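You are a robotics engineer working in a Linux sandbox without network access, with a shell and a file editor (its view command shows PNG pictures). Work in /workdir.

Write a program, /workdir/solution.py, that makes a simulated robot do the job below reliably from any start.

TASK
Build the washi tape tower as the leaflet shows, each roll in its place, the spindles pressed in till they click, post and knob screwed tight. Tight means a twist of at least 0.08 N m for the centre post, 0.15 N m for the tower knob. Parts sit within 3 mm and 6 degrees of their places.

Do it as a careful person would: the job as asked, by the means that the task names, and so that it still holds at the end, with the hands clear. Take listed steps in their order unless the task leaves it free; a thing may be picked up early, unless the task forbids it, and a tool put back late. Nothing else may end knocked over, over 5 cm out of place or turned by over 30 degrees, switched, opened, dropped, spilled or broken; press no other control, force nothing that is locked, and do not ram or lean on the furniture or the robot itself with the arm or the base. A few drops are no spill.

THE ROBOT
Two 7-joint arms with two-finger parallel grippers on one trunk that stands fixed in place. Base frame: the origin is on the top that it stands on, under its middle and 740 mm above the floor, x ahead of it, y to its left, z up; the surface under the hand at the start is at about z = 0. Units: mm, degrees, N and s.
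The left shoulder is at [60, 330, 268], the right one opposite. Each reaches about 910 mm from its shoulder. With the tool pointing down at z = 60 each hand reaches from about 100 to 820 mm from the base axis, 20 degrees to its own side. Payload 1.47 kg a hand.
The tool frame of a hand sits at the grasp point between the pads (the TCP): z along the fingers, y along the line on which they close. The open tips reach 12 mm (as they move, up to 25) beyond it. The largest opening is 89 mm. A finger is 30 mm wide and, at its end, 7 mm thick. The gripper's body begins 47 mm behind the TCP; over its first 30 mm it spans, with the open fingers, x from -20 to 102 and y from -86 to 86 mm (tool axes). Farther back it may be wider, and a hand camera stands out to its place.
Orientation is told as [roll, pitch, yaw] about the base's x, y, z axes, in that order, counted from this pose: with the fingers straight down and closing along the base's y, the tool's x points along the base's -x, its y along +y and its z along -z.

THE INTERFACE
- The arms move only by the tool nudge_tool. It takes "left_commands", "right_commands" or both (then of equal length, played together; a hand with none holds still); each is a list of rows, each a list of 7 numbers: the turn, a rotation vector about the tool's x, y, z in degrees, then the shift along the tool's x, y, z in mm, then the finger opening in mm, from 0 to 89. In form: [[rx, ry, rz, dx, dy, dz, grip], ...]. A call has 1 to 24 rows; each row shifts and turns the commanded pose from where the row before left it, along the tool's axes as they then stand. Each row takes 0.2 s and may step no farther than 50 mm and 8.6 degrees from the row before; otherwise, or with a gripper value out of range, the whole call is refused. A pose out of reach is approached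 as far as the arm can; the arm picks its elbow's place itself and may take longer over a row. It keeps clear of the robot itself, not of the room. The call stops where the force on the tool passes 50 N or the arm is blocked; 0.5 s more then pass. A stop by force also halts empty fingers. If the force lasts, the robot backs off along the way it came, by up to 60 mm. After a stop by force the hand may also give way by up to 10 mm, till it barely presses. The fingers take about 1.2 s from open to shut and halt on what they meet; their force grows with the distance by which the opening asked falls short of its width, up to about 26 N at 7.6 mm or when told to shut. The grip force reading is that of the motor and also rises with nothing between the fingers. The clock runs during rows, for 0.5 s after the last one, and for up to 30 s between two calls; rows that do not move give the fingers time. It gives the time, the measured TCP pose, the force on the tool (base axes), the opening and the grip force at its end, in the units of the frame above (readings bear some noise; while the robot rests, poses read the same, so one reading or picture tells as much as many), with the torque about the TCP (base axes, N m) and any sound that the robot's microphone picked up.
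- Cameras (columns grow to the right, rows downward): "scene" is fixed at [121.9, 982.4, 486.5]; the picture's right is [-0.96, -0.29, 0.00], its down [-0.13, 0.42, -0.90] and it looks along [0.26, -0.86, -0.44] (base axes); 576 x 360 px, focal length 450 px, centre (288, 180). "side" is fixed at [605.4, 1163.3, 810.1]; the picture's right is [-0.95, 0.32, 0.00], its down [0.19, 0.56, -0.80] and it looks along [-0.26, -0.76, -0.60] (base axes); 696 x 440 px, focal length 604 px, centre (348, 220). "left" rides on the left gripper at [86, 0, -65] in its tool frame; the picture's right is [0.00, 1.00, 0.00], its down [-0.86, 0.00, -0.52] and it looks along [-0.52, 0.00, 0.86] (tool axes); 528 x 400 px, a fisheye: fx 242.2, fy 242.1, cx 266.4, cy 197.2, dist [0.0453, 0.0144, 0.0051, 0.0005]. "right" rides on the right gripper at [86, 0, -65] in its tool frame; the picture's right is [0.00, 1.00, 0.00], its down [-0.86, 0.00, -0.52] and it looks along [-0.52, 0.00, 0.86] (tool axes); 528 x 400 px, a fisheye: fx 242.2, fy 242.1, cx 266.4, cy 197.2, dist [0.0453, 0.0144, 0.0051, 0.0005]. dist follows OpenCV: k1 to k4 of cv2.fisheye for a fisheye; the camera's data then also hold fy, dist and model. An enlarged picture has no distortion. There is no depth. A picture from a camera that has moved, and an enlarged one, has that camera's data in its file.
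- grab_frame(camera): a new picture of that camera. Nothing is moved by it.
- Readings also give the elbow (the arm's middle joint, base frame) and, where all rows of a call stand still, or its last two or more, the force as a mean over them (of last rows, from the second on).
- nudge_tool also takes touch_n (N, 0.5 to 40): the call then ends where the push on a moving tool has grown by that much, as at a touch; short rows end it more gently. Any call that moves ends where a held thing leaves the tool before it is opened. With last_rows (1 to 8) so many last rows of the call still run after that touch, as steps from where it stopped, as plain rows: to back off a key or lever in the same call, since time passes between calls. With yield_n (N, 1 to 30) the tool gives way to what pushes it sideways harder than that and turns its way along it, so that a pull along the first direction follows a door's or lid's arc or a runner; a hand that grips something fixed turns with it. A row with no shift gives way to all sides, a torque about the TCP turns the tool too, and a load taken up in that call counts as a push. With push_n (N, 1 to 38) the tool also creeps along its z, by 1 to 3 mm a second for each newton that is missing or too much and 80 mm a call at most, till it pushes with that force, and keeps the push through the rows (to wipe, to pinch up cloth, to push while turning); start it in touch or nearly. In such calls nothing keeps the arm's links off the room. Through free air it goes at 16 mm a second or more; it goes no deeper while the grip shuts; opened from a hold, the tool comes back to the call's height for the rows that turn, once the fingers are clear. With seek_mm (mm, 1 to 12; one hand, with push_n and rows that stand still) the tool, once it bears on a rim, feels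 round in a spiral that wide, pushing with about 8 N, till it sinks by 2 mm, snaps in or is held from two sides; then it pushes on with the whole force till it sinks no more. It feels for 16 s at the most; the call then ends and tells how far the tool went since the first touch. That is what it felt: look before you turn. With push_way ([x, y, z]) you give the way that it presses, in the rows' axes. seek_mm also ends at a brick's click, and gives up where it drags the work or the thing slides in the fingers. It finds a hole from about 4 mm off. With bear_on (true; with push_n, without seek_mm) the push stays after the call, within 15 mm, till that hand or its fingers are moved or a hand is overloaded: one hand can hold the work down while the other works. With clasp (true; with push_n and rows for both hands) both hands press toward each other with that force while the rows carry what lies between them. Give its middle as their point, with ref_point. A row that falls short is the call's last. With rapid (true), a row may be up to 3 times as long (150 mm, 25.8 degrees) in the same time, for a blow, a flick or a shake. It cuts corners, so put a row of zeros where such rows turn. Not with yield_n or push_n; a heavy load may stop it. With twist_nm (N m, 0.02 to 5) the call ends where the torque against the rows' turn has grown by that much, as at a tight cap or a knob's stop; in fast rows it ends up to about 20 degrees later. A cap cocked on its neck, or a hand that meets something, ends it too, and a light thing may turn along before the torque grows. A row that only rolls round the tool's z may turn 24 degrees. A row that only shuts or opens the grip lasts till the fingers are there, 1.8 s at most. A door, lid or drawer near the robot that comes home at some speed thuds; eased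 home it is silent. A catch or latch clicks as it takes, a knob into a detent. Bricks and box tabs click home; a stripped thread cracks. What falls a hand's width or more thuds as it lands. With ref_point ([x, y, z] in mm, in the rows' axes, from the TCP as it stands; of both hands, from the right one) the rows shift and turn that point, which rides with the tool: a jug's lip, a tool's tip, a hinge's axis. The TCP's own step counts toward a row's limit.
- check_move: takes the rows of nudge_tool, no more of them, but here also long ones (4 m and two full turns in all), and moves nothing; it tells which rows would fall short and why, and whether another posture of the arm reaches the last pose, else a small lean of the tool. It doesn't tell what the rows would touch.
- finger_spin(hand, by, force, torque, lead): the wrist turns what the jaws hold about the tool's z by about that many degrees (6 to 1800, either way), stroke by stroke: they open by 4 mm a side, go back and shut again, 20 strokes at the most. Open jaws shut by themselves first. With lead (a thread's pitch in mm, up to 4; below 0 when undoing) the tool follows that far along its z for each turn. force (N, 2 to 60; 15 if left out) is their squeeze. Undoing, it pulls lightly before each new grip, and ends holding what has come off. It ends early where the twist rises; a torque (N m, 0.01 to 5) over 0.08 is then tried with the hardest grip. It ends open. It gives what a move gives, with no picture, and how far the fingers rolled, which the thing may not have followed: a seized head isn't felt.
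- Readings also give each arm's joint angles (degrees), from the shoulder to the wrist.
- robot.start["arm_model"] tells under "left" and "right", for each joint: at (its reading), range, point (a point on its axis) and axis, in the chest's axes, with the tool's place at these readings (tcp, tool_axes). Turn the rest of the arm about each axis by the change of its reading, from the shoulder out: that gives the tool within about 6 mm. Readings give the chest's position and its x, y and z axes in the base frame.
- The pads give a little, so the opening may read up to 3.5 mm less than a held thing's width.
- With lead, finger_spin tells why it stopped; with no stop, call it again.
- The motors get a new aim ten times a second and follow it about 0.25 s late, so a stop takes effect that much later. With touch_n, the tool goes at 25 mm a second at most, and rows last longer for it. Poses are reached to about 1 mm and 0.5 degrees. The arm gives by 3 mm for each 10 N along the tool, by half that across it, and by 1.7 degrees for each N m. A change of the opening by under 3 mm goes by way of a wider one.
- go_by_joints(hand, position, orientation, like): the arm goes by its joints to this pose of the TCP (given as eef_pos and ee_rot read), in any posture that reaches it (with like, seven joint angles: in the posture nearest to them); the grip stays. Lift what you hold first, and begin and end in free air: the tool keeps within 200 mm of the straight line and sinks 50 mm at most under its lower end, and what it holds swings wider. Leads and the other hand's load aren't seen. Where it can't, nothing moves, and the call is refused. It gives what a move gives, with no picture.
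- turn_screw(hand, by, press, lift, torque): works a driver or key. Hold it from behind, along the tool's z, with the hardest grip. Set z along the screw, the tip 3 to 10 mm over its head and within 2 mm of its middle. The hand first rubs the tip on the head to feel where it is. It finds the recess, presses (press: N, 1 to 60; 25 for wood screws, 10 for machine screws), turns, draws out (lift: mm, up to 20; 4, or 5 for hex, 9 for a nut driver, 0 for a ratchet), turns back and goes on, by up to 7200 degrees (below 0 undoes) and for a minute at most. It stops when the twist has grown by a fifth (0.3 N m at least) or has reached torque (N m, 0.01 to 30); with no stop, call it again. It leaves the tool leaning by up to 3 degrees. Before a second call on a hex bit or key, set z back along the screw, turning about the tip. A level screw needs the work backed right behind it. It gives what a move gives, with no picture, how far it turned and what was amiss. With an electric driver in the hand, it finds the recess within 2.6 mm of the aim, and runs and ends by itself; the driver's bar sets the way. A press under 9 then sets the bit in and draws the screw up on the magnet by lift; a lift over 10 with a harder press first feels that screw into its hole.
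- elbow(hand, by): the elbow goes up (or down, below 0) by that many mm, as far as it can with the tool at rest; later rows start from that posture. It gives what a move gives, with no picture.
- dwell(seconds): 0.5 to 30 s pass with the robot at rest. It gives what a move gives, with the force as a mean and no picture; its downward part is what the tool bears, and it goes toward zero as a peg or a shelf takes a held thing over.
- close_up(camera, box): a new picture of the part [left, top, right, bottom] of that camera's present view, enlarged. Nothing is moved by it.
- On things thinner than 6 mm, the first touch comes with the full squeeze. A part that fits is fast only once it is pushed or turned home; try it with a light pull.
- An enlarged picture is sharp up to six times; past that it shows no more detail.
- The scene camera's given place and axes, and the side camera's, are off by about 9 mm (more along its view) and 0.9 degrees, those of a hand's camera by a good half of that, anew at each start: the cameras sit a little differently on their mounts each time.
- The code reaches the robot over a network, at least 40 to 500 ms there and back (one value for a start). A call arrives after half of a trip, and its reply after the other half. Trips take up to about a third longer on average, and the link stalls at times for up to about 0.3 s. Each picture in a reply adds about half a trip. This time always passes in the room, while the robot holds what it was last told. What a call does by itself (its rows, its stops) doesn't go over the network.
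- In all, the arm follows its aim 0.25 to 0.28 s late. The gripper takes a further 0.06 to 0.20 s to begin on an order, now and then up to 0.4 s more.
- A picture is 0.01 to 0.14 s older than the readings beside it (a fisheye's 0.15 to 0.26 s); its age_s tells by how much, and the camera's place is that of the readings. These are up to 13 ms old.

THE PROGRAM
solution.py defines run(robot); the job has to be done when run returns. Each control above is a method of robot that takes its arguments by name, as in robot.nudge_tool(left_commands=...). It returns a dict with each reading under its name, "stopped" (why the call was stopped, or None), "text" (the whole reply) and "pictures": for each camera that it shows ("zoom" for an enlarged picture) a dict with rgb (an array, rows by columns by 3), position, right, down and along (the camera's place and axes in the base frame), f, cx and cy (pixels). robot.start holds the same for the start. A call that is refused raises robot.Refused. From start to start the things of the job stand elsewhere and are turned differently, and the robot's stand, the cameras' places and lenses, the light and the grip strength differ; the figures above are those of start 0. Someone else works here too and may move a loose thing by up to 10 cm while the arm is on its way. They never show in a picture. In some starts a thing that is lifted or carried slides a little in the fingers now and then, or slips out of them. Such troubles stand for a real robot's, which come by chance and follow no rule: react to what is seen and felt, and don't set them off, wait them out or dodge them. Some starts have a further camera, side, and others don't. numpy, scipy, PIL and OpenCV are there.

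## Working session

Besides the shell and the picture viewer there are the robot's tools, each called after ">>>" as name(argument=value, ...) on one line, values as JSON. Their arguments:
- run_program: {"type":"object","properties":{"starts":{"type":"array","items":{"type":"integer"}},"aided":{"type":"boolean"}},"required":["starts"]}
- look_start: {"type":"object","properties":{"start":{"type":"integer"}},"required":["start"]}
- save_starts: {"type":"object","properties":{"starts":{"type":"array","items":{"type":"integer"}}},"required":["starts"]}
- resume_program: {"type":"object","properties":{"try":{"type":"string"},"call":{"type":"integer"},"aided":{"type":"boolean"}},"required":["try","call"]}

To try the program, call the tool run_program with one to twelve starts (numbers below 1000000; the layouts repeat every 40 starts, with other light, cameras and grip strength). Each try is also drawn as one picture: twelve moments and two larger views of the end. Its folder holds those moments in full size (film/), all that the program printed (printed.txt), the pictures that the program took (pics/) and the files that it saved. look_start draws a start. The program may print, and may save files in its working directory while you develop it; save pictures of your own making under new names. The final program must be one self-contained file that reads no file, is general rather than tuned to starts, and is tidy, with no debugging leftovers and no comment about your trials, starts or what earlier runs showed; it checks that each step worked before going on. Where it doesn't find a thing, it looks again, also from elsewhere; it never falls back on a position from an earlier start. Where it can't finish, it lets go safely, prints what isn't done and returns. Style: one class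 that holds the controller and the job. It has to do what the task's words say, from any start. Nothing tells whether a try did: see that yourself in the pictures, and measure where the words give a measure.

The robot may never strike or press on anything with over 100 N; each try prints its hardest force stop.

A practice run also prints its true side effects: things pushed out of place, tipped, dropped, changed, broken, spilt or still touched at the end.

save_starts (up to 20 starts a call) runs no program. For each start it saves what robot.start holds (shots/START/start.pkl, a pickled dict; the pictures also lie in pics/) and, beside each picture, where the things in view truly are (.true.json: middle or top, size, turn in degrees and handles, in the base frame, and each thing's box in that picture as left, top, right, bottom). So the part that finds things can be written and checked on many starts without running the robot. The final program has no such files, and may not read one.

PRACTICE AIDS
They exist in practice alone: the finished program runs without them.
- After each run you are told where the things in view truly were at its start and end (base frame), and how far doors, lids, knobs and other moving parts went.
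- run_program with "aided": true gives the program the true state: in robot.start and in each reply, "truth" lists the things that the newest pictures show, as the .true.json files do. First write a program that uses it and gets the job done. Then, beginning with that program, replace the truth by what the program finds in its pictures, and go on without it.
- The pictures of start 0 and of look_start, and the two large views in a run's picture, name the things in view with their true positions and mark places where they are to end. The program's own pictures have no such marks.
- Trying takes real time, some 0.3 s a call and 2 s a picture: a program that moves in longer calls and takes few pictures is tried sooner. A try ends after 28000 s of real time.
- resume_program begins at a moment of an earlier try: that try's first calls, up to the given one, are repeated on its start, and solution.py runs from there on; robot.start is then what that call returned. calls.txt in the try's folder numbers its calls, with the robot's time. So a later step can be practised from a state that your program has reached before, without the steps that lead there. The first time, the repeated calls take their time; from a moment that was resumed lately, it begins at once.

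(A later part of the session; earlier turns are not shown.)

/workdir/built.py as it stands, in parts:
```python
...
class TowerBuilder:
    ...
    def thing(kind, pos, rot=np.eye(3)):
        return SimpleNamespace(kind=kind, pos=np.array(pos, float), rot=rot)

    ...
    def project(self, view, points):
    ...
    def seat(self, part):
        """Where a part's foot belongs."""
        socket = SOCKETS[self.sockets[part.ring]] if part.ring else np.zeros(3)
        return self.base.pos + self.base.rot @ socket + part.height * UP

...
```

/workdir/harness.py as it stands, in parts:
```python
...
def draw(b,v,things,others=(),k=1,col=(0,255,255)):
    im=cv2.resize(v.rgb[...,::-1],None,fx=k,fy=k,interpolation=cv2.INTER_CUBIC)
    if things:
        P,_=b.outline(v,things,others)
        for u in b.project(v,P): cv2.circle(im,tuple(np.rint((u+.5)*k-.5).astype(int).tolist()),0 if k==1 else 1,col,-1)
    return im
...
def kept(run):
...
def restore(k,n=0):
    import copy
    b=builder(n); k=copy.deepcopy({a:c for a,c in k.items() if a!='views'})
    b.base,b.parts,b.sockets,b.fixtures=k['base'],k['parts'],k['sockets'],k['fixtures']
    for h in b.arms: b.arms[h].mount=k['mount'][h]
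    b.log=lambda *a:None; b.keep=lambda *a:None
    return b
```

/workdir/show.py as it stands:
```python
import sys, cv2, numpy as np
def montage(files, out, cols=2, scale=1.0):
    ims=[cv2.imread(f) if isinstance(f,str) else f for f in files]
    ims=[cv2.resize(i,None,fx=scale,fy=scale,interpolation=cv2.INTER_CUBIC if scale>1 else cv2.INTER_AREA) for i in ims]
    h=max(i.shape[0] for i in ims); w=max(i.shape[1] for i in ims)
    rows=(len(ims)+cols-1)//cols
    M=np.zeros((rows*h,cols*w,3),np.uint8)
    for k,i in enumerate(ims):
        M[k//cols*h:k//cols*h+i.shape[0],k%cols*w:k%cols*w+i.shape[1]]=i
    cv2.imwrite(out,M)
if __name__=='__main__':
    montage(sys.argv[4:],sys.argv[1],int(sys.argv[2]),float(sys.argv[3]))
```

```bash
cd /workdir; cat t10.py; echo ------; cat t11.py; ls runs | tail -30; ls runs/021_start9; grep -n "try\|SLID\|contact\|seated\|plan\|gripped" runs/021_start9/log.txt | head -80
```

```text
from harness import *
K=kept('020_start1')
ins=[k for k in K if k['tag']=='inspect' and k['things'][0].kind=='knob']
pre=[k for k in K if k['tag']=='present' and k['things'][0].kind=='knob']
print(len(ins),len(pre))
tiles=[]
for k in [ins[1],ins[3],pre[0]]:
    b=restore(k); v=k['views'][0]; kn=k['things'][0]
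    if k['tag']=='inspect': kn=b.thing('knob',b.seat(b.parts[-1]),b.base.rot)
    u=b.project(v,kn.pos+14*S.UP); print(k['time'],v.rgb.shape,u,v.tool[0])
    r=75
    for things in ([],[kn]):
        im=v.rgb.astype(np.float32); im=(255*(im/255)**0.55).astype(np.uint8)
        vv=SimpleNamespace(**vars(v)); vv.rgb=im
        im=draw(b,vv,things,k=3)
        x,y=int(u[0]*3),int(u[1]*3)
        im=cv2.copyMakeBorder(im,300,300,300,300,0)
        tiles.append(im[y+300-3*r:y+300+3*r,x+300-3*r:x+300+3*r])
cv2.imwrite('v/a.png',np.vstack([np.hstack(tiles[0::2]),np.hstack(tiles[1::2])]))
------
from harness import *
from scipy.optimize import minimize
data=[]
for run in ('020_start1','020_start3','020_start8','017_start0','017_start3','017_start4','017_start2'):
    K=kept(run)
    for tag in ('pick','present','inspect'):
        ks=[k for k in K if k['tag']==tag and k['things'][0].kind=='knob']
        if not ks or (tag=='inspect' and run[:3]=='020' and run!='020_start1'): continue
        k=ks[0] if tag!='inspect' else (ks[1] if run=='020_start1' else ks[-1])
        b=builder(0); b.log=lambda *a:None
        for h in b.arms: b.arms[h].mount=k['mount'][h]
        pos=k['things'][0].pos.copy()
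        if tag=='inspect': pos=k['things'][1].pos+90*S.UP
        data.append((run,tag,b,k['views'][0],pos))
def score(b,v,foot,circles):
    eye=b.camera(v)[0]; s=[]
    for r,z,half in circles:
        ang=b.heading(eye-foot)+np.linspace(-half,half,50)
        P=foot+r*b.ray(ang)+z*S.UP; T=b.ray(ang+90); A=np.cross(P-eye,T); A/=np.linalg.norm(A,axis=1,keepdims=True)
        c=b.sample(v,np.stack([P-.3*A,P+.3*A],1)); ch=np.linalg.norm(c[:,0]-c[:,1],axis=1)/(c.mean((1,2))+25)
        s.append((ch/(ch+.2)).mean())
    return np.array(s)
def circ(p): return [(p[0],0,75),(p[1],p[2],75),(p[1],p[3],180),(p[4],p[5],180)]
for run,tag,b,v,pos in data:
    best=None
    rng=np.random.default_rng(0)
    for i in range(25):
        x0=np.r_[0,0,10.9,13.7,13.5,25,9.5,29]+rng.normal(size=8)*[.7,.4,.1,.1,.7,.7,.2,.7]
        f=lambda x:-score(b,v,pos+[x[0],x[1],0],circ(x[2:])).sum()
        r=minimize(f,x0,method='Nelder-Mead',options=dict(initial_simplex=np.vstack([x0,x0+.3*np.eye(8)]),maxfev=500,xatol=.02,fatol=.002))
        if best is None or r.fun<best.fun: best=r
    print(run,tag,(v.tool[1].T@[*best.x[:2],0])[:2].round(2),best.x[2:].round(2),score(b,v,pos+[*best.x[:2],0],circ(best.x[2:])).round(2),flush=True)
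013_start6
013_start7
013_start9
014_start19
015_start0
015_start1
015_start14
015_start24
015_start6
015_start7
016_start0
017_start0
017_start2
017_start3
017_start4
018_start2
019_start2
019_start3
020_start1
020_start3
020_start5
020_start8
021_start1
021_start10
021_start11
021_start12
021_start6
021_start7
021_start8
021_start9
calls.txt
film
film.png
kept.pkl
log.txt
pics
printed.txt
solution.py
22:125 plan centre post left lean 0.000 heading -30.000 21.832
24:169 gripped 15.900 25.900 [-0.20 -0.00 58.50]
25:175      try [-0.63 1.07 0.01] [0.42 -0.20 0.00] 0.671
26:175      try [-1.35 1.03 1.13] [0.43 0.60 0.00] 0.681
27:175      try [-1.48 1.03 1.43] [0.43 0.90 0.00] 0.692
28:175      try [-3.26 1.00 11.78] [0.31 -2.50 0.00] 0.452
29:175      try [-3.54 0.97 23.40] [0.08 -3.41 0.00] 0.401
30:175      try [-0.70 1.00 0.61] [0.33 5.64 0.02] 0.572
45:194 seated [-0.28 -0.53 6.75] 0
48:214 gripped 15.900 25.900 [0.66 -0.00 61.53]
140:575 plan spindle in the brown ring left lean 15.000 heading -45.000 21.935
142:593 gripped 26.100 26.000 [16.47 0.00 71.26]
143:605      try [-0.60 -0.21 0.01] [0.16 0.42 0.00] 0.530
144:605      try [-2.54 -0.44 2.08] [0.22 1.27 -0.00] 0.598
145:605      try [-2.56 -0.43 2.13] [0.21 1.30 0.00] 0.596
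146:605      try [0.67 -0.35 10.23] [0.05 1.55 0.00] 0.358
147:605      try [2.38 -0.36 12.96] [0.01 3.00 0.00] 0.346
148:605      try [2.90 -0.23 0.88] [0.03 10.74 0.01] 0.491
149:605 SLID [-2.54 -0.44 2.08] 0.658
151:607      try [0.37 0.12 0.01] [0.10 -0.03 0.00] 0.617
152:607      try [0.21 0.12 0.23] [0.09 0.13 -0.00] 0.619
153:607      try [0.29 0.12 0.31] [0.09 0.32 0.00] 0.619
154:607      try [2.89 0.04 9.28] [-0.02 1.15 0.00] 0.402
155:607      try [4.14 -0.01 14.38] [-0.01 0.34 0.00] 0.333
156:607      try [-0.15 0.11 0.64] [0.10 -0.06 0.01] 0.611
165:621      try [-0.29 0.10 -0.00] [-0.13 0.27 0.00] 0.618
166:621      try [-0.10 0.07 0.08] [-0.12 0.65 -0.00] 0.606
167:621      try [0.21 0.07 -0.01] [-0.12 0.90 -0.00] 0.610
168:621      try [4.97 -0.10 20.80] [-0.05 -2.76 0.00] 0.364
169:621      try [7.98 -0.65 17.70] [-0.35 -1.68 -0.00] 0.460
170:621      try [0.18 0.02 1.01] [-0.09 1.24 -0.01] 0.572
172:621 contact 0.000 0 [0.73 0.57 7.90] 9.000
178:630      try [0.03 -0.00 0.00] [-0.00 0.30 0.00] 0.623
179:630      try [0.53 -0.02 0.21] [-0.02 1.24 0.00] 0.630
180:630      try [0.80 -0.02 0.11] [-0.00 1.39 0.00] 0.626
181:630      try [7.11 -0.12 14.81] [-0.14 -6.57 0.01] 0.437
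182:630      try [6.38 -0.12 21.47] [-0.01 0.15 -0.00] 0.463
183:630      try [9.07 0.10 -1.59] [-0.08 10.21 -0.01] 0.468
185:630 contact 0.000 0 [1.15 -0.65 7.68] 9.000
190:638      try [0.45 -0.07 0.01] [-0.14 0.32 -0.00] 0.606
191:638      try [1.38 -0.09 0.05] [-0.14 1.58 -0.00] 0.628
192:638      try [1.49 -0.12 0.02] [-0.12 1.66 -0.00] 0.626
193:638      try [4.05 -0.17 8.16] [-0.03 1.25 0.00] 0.374
194:638      try [7.51 -0.21 25.11] [-0.04 -2.50 0.00] 0.429
195:638      try [-3.54 1.04 7.74] [0.16 12.67 0.01] 0.462
197:638 contact 1.100 0 [1.40 0.21 7.86] 9.000
202:646      try [-0.11 -0.07 -0.00] [0.12 0.28 -0.00] 0.610
203:646      try [0.75 -0.03 -0.11] [0.11 1.25 -0.00] 0.613
204:646      try [0.96 -0.01 -0.16] [0.10 1.42 0.00] 0.604
205:646      try [6.30 0.06 20.09] [0.09 -2.57 -0.00] 0.353
206:646      try [8.76 0.34 23.90] [0.18 -4.15 -0.00] 0.427
207:646      try [2.23 0.05 0.35] [0.07 3.05 0.01] 0.523
209:646 contact 1.100 180 [-1.38 -0.42 7.82] 9.000
213:652      try [0.57 0.12 0.01] [-0.12 0.19 0.00] 0.590
214:652      try [1.02 0.15 0.05] [-0.10 0.83 -0.00] 0.598
215:652      try [1.49 0.16 -0.08] [-0.11 1.19 -0.00] 0.602
216:652      try [3.42 0.16 5.19] [-0.05 2.12 -0.00] 0.364
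217:652      try [7.62 0.03 24.26] [-0.02 -1.13 0.00] 0.337
218:652      try [-3.79 -1.06 7.69] [-0.19 12.76 -0.00] 0.455
220:652 contact 1.100 60 [0.58 1.88 7.83] 9.000
225:660      try [-0.41 -0.09 -0.00] [0.11 0.31 -0.00] 0.623
226:660      try [0.59 -0.08 -0.34] [0.11 1.06 0.00] 0.627
227:660      try [0.78 -0.06 -0.33] [0.09 1.34 0.00] 0.619
228:660      try [3.03 -0.17 6.25] [0.01 3.55 0.00] 0.391
229:660      try [7.39 -0.05 24.82] [0.00 -1.92 -0.00] 0.407
230:660      try [1.07 -0.04 -0.63] [0.08 1.15 0.01] 0.604
232:660 contact 1.100 240 [-0.28 -1.52 7.71] 9.000
237:668      try [0.57 0.12 0.00] [-0.09 0.11 0.00] 0.602
238:668      try [1.03 0.10 -0.02] [-0.07 0.62 -0.00] 0.601
239:668      try [1.28 0.09 -0.06] [-0.09 0.83 -0.00] 0.606
240:668      try [3.46 0.13 6.11] [-0.01 1.76 -0.00] 0.365
241:668      try [5.16 0.34 14.62] [0.03 4.58 -0.00] 0.303
242:668      try [-5.59 -0.81 8.75] [-0.18 12.23 -0.00] 0.451
244:668 contact 1.100 120 [-0.69 2.41 7.77] 9.000
250:677      try [0.27 0.01 0.00] [0.06 0.07 0.00] 0.628
251:677      try [-0.08 0.07 0.44] [0.02 0.38 -0.00] 0.626
252:677      try [0.05 0.05 0.39] [0.02 0.44 0.00] 0.626
253:677      try [5.62 0.37 17.73] [0.15 -4.66 0.00] 0.411
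254:677      try [8.45 0.47 22.96] [0.12 -2.91 -0.00] 0.448
255:677      try [-18.61 0.03 17.08] [-0.00 8.67 0.00] 0.456
```

```bash
cd /workdir; sed -n 140,165p runs/021_start9/log.txt; grep -n "contact\|tower\|seated\|TROUBLE" runs/021_start9/log.txt | sed -n 1,70p; cat > t12.py <<'E'
from harness import *
K=kept('021_start9')
ks=[k for k in K if k['tag'] in('present','contact') and k['things'][0].kind=='spindle']
tiles=[]
for k in [ks[0],ks[2]]:
    b=restore(k); v=k['views'][0]
    vv=SimpleNamespace(**vars(v)); vv.rgb=(255*(v.rgb/255.)**0.7).astype(np.uint8)
    print(v.rgb.shape)
    tiles.append(np.hstack([draw(b,vv,[]),draw(b,vv,k['things'])]))
cv2.imwrite('v/a.png',np.vstack(tiles))
E
python3 t12.py
```

```text
575 plan spindle in the brown ring left lean 15.000 heading -45.000 21.935
585 pick spindle in the brown ring [208.77 194.29 -0.03] [0.45 -1.02 -0.03] q 0.468
593 gripped 26.100 26.000 [16.47 0.00 71.26]
605      try [-0.60 -0.21 0.01] [0.16 0.42 0.00] 0.530
605      try [-2.54 -0.44 2.08] [0.22 1.27 -0.00] 0.598
605      try [-2.56 -0.43 2.13] [0.21 1.30 0.00] 0.596
605      try [0.67 -0.35 10.23] [0.05 1.55 0.00] 0.358
605      try [2.38 -0.36 12.96] [0.01 3.00 0.00] 0.346
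605      try [2.90 -0.23 0.88] [0.03 10.74 0.01] 0.491
605 SLID [-2.54 -0.44 2.08] 0.658
605   tower [416.66 329.54 -0.22] [0.07 0.58 -0.08] 0 -34.129 q 0.717
607      try [0.37 0.12 0.01] [0.10 -0.03 0.00] 0.617
607      try [0.21 0.12 0.23] [0.09 0.13 -0.00] 0.619
607      try [0.29 0.12 0.31] [0.09 0.32 0.00] 0.619
607      try [2.89 0.04 9.28] [-0.02 1.15 0.00] 0.402
607      try [4.14 -0.01 14.38] [-0.01 0.34 0.00] 0.333
607      try [-0.15 0.11 0.64] [0.10 -0.06 0.01] 0.611
607   tower [416.95 329.56 -0.36] [0.29 0.02 -0.14] 0 -34.121 q 0.710
612       [-1.83 1.93 8.34] [0.35 1.13 0.08]
613       [-1.00 1.20 6.44] [0.07 0.04 -0.08]
615       [0.60 -0.80 4.84] [-0.08 0.31 -0.02]
616       [0.50 -0.80 3.64] [0.14 0.06 0.03]
618       [-0.50 -0.30 2.84] [0.05 -0.17 -0.01]
619       [0.00 0.70 1.64] [0.33 0.00 0.49]
621       [0.26 0.38 1.53] [-0.75 0.24 5.22]
621      try [-0.29 0.10 -0.00] [-0.13 0.27 0.00] 0.618
31:175   tower [408.26 331.54 -0.26] [0.25 -0.14 -0.26] 0 -7.034 q 0.732
45:194 seated [-0.28 -0.53 6.75] 0
46:207   tower [408.16 331.82 -0.43] [-0.10 0.27 -0.17] 0 -6.871 q 0.673
138:575   tower [416.59 328.96 -0.14] [0.69 -1.64 -0.14] -21 -34.112 q 0.742
150:605   tower [416.66 329.54 -0.22] [0.07 0.58 -0.08] 0 -34.129 q 0.717
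157:607   tower [416.95 329.56 -0.36] [0.29 0.02 -0.14] 0 -34.121 q 0.710
171:621   tower [416.84 329.52 -0.29] [-0.11 -0.04 0.07] 0 -34.107 q 0.705
172:621 contact 0.000 0 [0.73 0.57 7.90] 9.000
184:630   tower [416.53 329.67 -0.47] [-0.30 0.15 -0.18] 0 -34.125 q 0.697
185:630 contact 0.000 0 [1.15 -0.65 7.68] 9.000
196:638   tower [416.57 329.57 -0.31] [0.03 -0.10 0.16] 0 -34.097 q 0.708
197:638 contact 1.100 0 [1.40 0.21 7.86] 9.000
208:646   tower [416.57 329.62 -0.21] [0.01 0.05 0.10] 0 -34.097 q 0.702
209:646 contact 1.100 180 [-1.38 -0.42 7.82] 9.000
219:652   tower [416.54 329.68 -0.47] [-0.03 0.06 -0.26] 0 -34.094 q 0.705
220:652 contact 1.100 60 [0.58 1.88 7.83] 9.000
231:660   tower [416.69 329.56 -0.17] [0.15 -0.12 0.29] 0 -34.117 q 0.702
232:660 contact 1.100 240 [-0.28 -1.52 7.71] 9.000
243:668   tower [416.55 329.71 -0.23] [-0.14 0.15 -0.05] 0 -34.102 q 0.706
244:668 contact 1.100 120 [-0.69 2.41 7.77] 9.000
256:677   tower [416.52 329.75 -0.32] [-0.03 0.04 -0.09] 0 -34.092 q 0.709
257:677 contact 1.100 300 [0.96 -0.99 7.87] 9.000
269:687   tower [416.85 329.44 -0.23] [0.33 -0.31 0.09] 0 -34.094 q 0.710
270:687 contact 2.000 0 [2.56 0.11 7.63] 9.000
281:695   tower [416.77 329.72 -0.29] [-0.09 0.28 -0.06] 0 -34.079 q 0.702
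282:695 contact 2.000 150 [-1.03 1.11 7.64] 9.000
293:702   tower [416.65 329.49 -0.42] [-0.12 -0.24 -0.14] 0 -34.095 q 0.704
294:702 contact 2.000 300 [0.87 -1.58 7.72] 9.000
305:710   tower [416.72 329.66 -0.15] [0.07 0.18 0.27] 0 -34.086 q 0.701
306:710 contact 2.000 450 [0.20 2.95 7.55] 9.000
317:718   tower [416.69 329.67 -0.31] [-0.03 0.01 -0.16] 0 -34.103 q 0.706
318:718 contact 2.000 600 [-0.76 -2.05 7.54] 9.000
329:726   tower [416.75 329.53 -0.23] [0.06 -0.15 0.09] 0 -34.085 q 0.700
330:726 contact 2.000 750 [2.57 2.27 7.66] 9.000
341:734   tower [416.71 329.56 -0.30] [-0.04 0.03 -0.08] 0 -34.103 q 0.708
342:734 contact 2.000 900 [-1.36 -0.73 7.56] 9.000
353:742   tower [416.87 329.53 -0.26] [0.17 -0.02 0.05] 0 -34.071 q 0.702
354:742 contact 2.000 1050 [1.67 -0.61 7.61] 9.000
365:749   tower [416.89 329.75 -0.13] [0.02 0.22 0.12] 0 -34.056 q 0.699
366:749 contact 2.000 1200 [-0.17 1.78 7.64] 9.000
377:757   tower [416.56 329.46 -0.15] [-0.33 -0.28 -0.02] 0 -34.079 q 0.707
378:757 contact 2.000 1350 [-0.25 -2.04 7.61] 9.000
395:777 seated [1.12 1.54 7.29] 1
396:781   tower [417.06 329.53 -0.26] [0.50 0.07 -0.10] 0 -34.016 q 0.621
398:793   tower [416.77 329.18 -0.39] [-0.30 -0.36 -0.13] 0 -33.951 q 0.584
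400:798   tower [416.47 328.94 0.03] [-0.29 -0.24 0.42] 0 -34.050 q 0.582
402:804   tower [417.01 329.29 0.00] [0.53 0.35 -0.03] 0 -34.042 q 0.627
404:804 TROUBLE spindle in the brown ring it is not seen on the tower [455.30 303.20 190.50] 35.500 0
(528, 528, 3)
(528, 528, 3)
```

View /workdir/v/a.png

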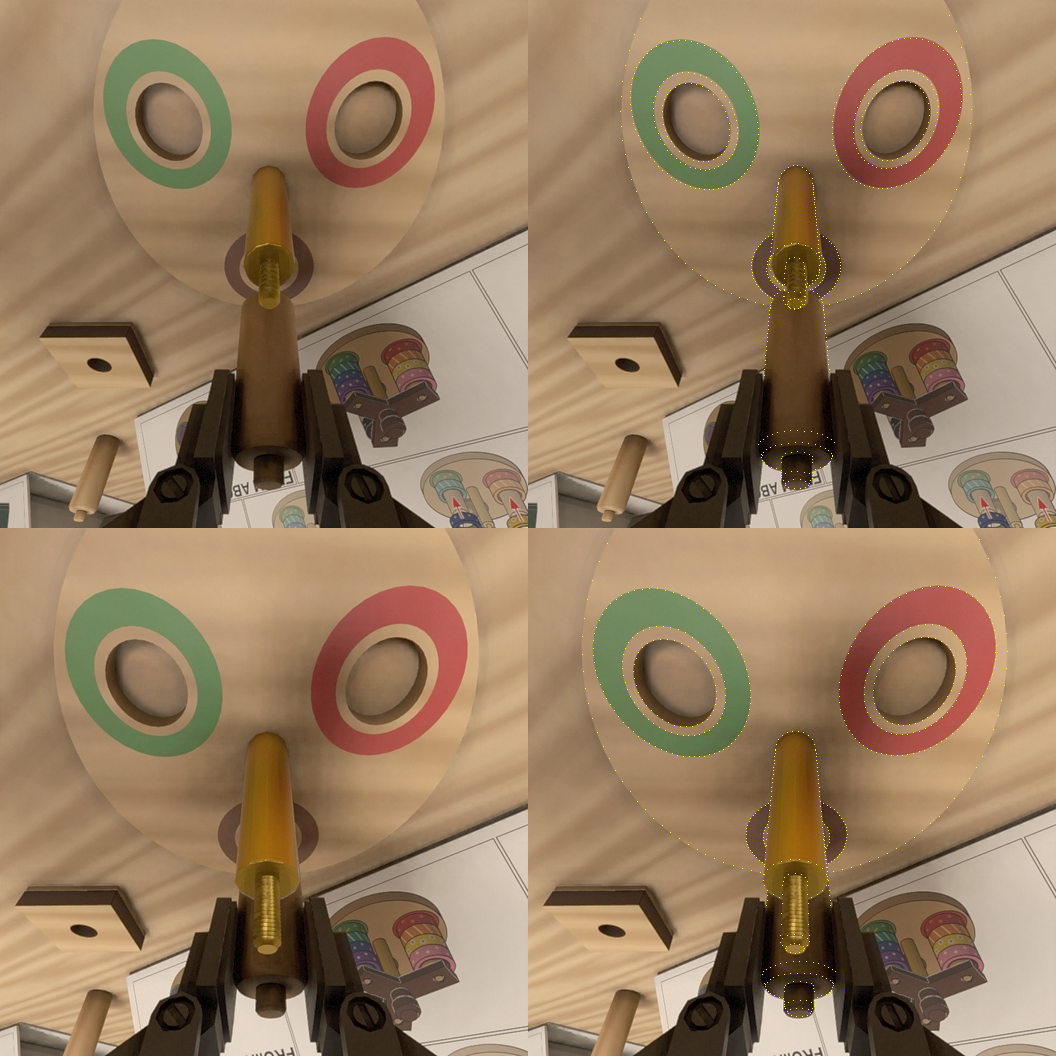

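```bash
cd /workdir; cat > t12.py <<'E'
from harness import *
tiles=[]
def crop(b,v,th,at,r=60,k=4):
    out=[]
    u=b.project(v,th.pos+th.rot[:,2]*at)
    for things in ([],[th]):
        vv=SimpleNamespace(**vars(v)); vv.rgb=(255*(v.rgb/255.)**0.6).astype(np.uint8)
        im=draw(b,vv,things,k=k); x,y=int(u[0]*k),int(u[1]*k)
        im=cv2.copyMakeBorder(im,400,400,400,400,0)
        out.append(im[y+400-k*r:y+400+k*r,x+400-k*r:x+400+k*r])
    return np.vstack(out)
for run in ('021_start6','021_start8'):
    K=kept(run)
    for tag in ('present','inspect'):
        k=[k for k in K if k['tag']==tag and k['things'][0].kind=='spindle'][0]
        b=restore(k); th=k['things'][0]
        if tag=='inspect': th=b.thing('spindle',b.seat(b.parts[1]))
        tiles.append(crop(b,k['views'][0],th,72,r=55))
cv2.imwrite('v/a.png',np.hstack(tiles))
E
python3 t12.py
```

```text
(no output)
```

View /workdir/v/a.png

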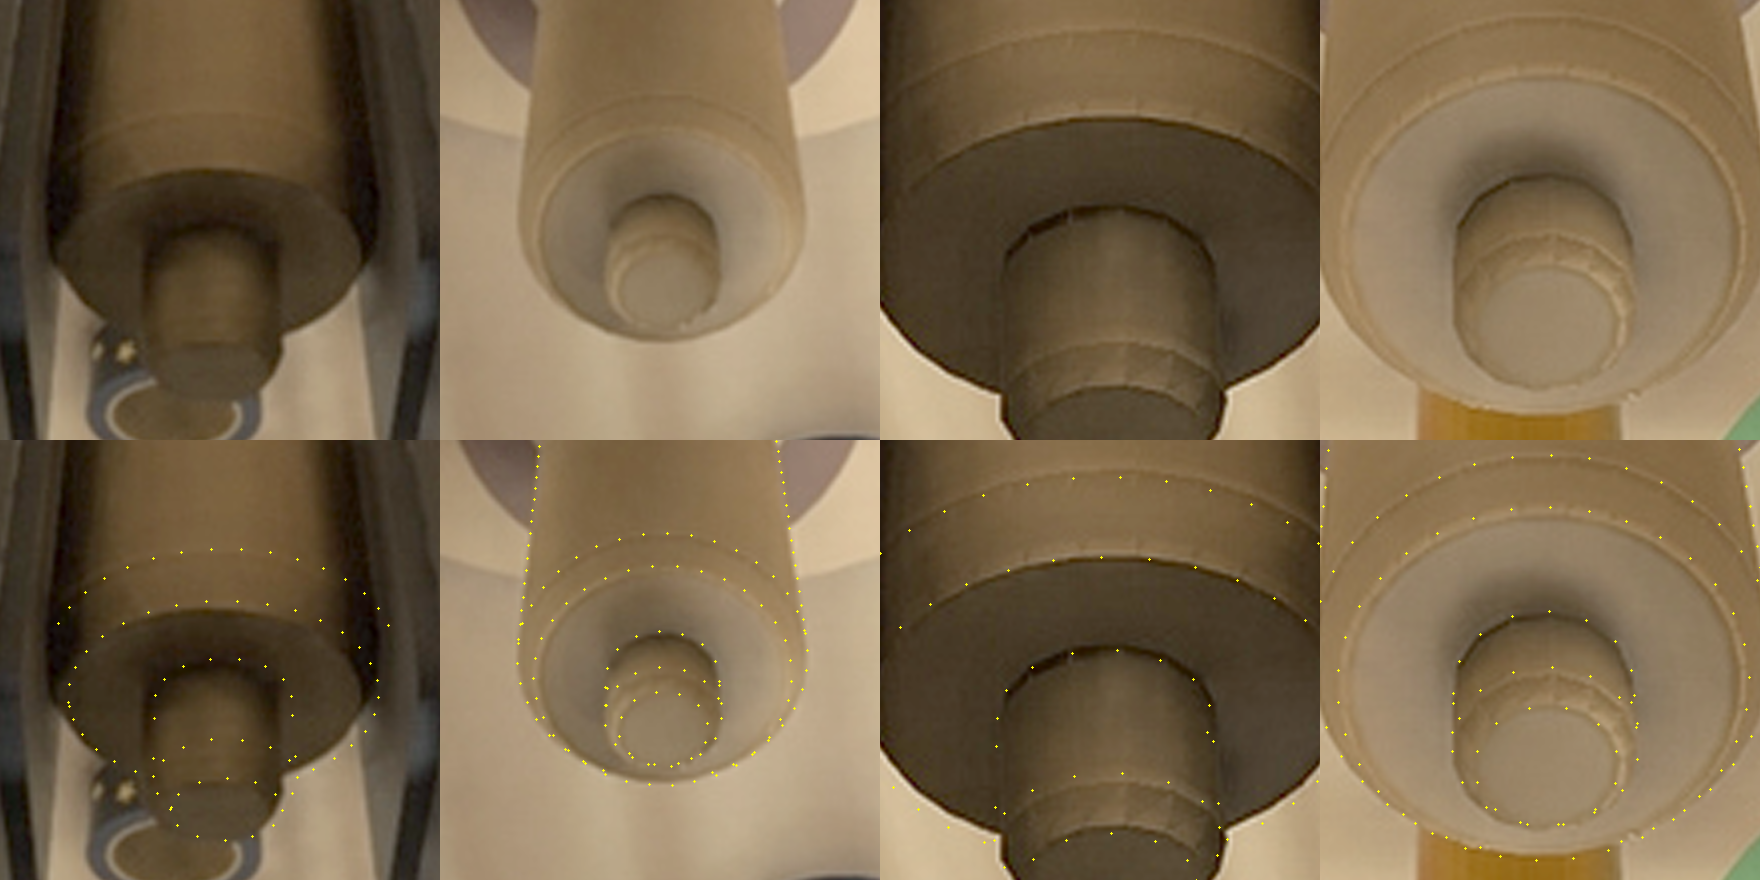

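```bash
cd /workdir; for s in 1 6 7 8 10 11 12; do echo == $s; grep -h "plan \|SLID\|contact\|seated" runs/021_start$s/log.txt | cut -c1-90 | head -24; done
```

```text
== 1
109 plan base left lean 15.000 heading 15.000 21.951
158 plan centre post left lean 0.000 heading -30.000 21.264
192 seated [0.41 0.03 7.49] 0
== 6
98 plan centre post left lean 0.000 heading -45.000 21.865
168 seated [0.07 0.50 6.73] 0
496 plan spindle in the brown ring left lean 0.000 heading -60.000 21.961
535 seated [0.27 0.43 5.73] 0
539 plan spindle in the green ring left lean 25.000 heading 15.000 17.966
572 contact 0.000 0 [0.36 -0.30 8.97] 9.000
578 contact 0.000 0 [0.09 -0.21 9.14] 9.000
584 contact 1.100 0 [1.33 0.09 9.27] 9.000
600 seated [-1.40 0.27 6.39] 0
609 plan spindle in the red ring right lean 0.000 heading -0.000 21.947
667 contact 0.000 0 [1.02 0.16 8.74] 9.000
672 contact 0.000 0 [-0.07 0.00 7.68] 9.000
678 contact 1.100 0 [1.65 0.53 8.72] 9.000
698 seated [-0.86 0.08 5.92] 0
702 plan plate right lean 15.000 heading 65.119 21.404
752 seated [-0.32 -1.37 3.99] 0
761 plan knob left lean 0.000 heading -60.000 21.959
800 seated [0.25 0.48 6.04] 0
== 7
100 plan centre post left lean 0.000 heading -60.000 21.695
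168 seated [0.40 0.63 7.39] 0
== 8
118 plan centre post left lean 0.000 heading -60.000 21.926
176 contact 0.000 0 [0.44 -1.16 9.99] 10.000
191 seated [0.34 0.41 7.19] 0
459 plan spindle in the brown ring right lean 0.000 heading 30.000 17.155
549 seated [-0.01 -0.03 5.73] 0
560 plan spindle in the green ring left lean 0.000 heading -45.000 19.328
600 SLID [-0.13 -0.03 2.54] 0.550
620 seated [-0.03 0.27 4.73] 0
630 plan spindle in the red ring right lean 0.000 heading -15.000 21.874
665 contact 0.000 0 [0.43 0.79 8.60] 9.000
687 seated [-0.34 -0.81 6.10] 0
692 plan plate right lean 15.000 heading -44.833 21.237
756 seated [0.43 0.44 4.12] 0
761 plan knob right lean 0.000 heading -0.000 21.988
799 seated [0.81 -0.89 5.83] 0
== 10
132 plan centre post left lean 0.000 heading -30.000 21.781
195 contact 0.000 0 [0.18 -0.41 9.36] 10.000
220 seated [-0.82 -0.23 6.55] 0
478 plan spindle in the brown ring left lean 15.000 heading 45.000 11.229
530 seated [-0.63 0.10 5.55] 0
535 plan spindle in the green ring left lean 0.000 heading 15.000 16.635
584 seated [-0.33 -0.14 5.84] 0
588 plan spindle in the red ring left lean 0.000 heading -30.000 21.922
625 contact 0.000 0 [-0.14 0.15 7.37] 9.000
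652 seated [0.12 0.37 5.57] 0
656 plan plate left lean 0.000 heading -28.781 21.379
719 seated [0.03 -0.31 4.21] 0
723 plan knob left lean 0.000 heading -45.000 21.774
765 seated [0.19 0.10 6.02] 0
== 11
98 plan centre post left lean 0.000 heading -30.000 21.361
158 seated [-0.20 0.06 6.97] 0
389 plan spindle in the brown ring right lean 0.000 heading 15.000 21.943
449 contact 0.000 0 [0.04 0.20 6.40] 9.000
464 seated [-0.14 0.11 6.61] 0
474 plan spindle in the green ring left lean 0.000 heading -60.000 21.888
496 SLID [0.39 0.59 3.27] 0.573
519 seated [0.14 0.43 6.14] 0
523 plan spindle in the red ring left lean 0.000 heading -45.000 21.956
560 seated [-0.61 0.40 5.60] 0
564 plan plate left lean 0.000 heading 23.808 19.218
617 seated [0.30 -0.67 3.84] 0
626 plan knob right lean 0.000 heading 60.000 21.787
662 seated [-0.61 -0.34 5.74] 0
== 12
104 plan centre post left lean 0.000 heading -30.000 21.840
151 SLID [2.44 -0.27 -2.67] 0.733
164 contact 0.000 0 [1.09 0.17 8.83] 10.000
172 contact 0.000 0 [0.49 0.79 8.84] 10.000
179 contact 1.100 0 [1.22 -0.25 8.82] 10.000
201 seated [-1.15 0.16 7.22] 0
460 plan spindle in the brown ring left lean 0.000 heading -30.000 14.816
506 seated [0.58 0.40 5.52] 0
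510 plan spindle in the green ring left lean 0.000 heading -45.000 21.882
532 SLID [-2.03 -0.58 2.23] 0.570
557 seated [0.04 0.13 6.74] 1
581 plan spindle in the red ring left lean 0.000 heading -75.000 21.797
624 seated [-0.25 -0.16 5.45] 0
628 plan plate left lean 0.000 heading -49.672 18.397
684 seated [0.12 0.26 4.43] 0
689 plan knob left lean 0.000 heading -45.000 21.820
726 seated [-0.62 -0.17 5.71] 0
```

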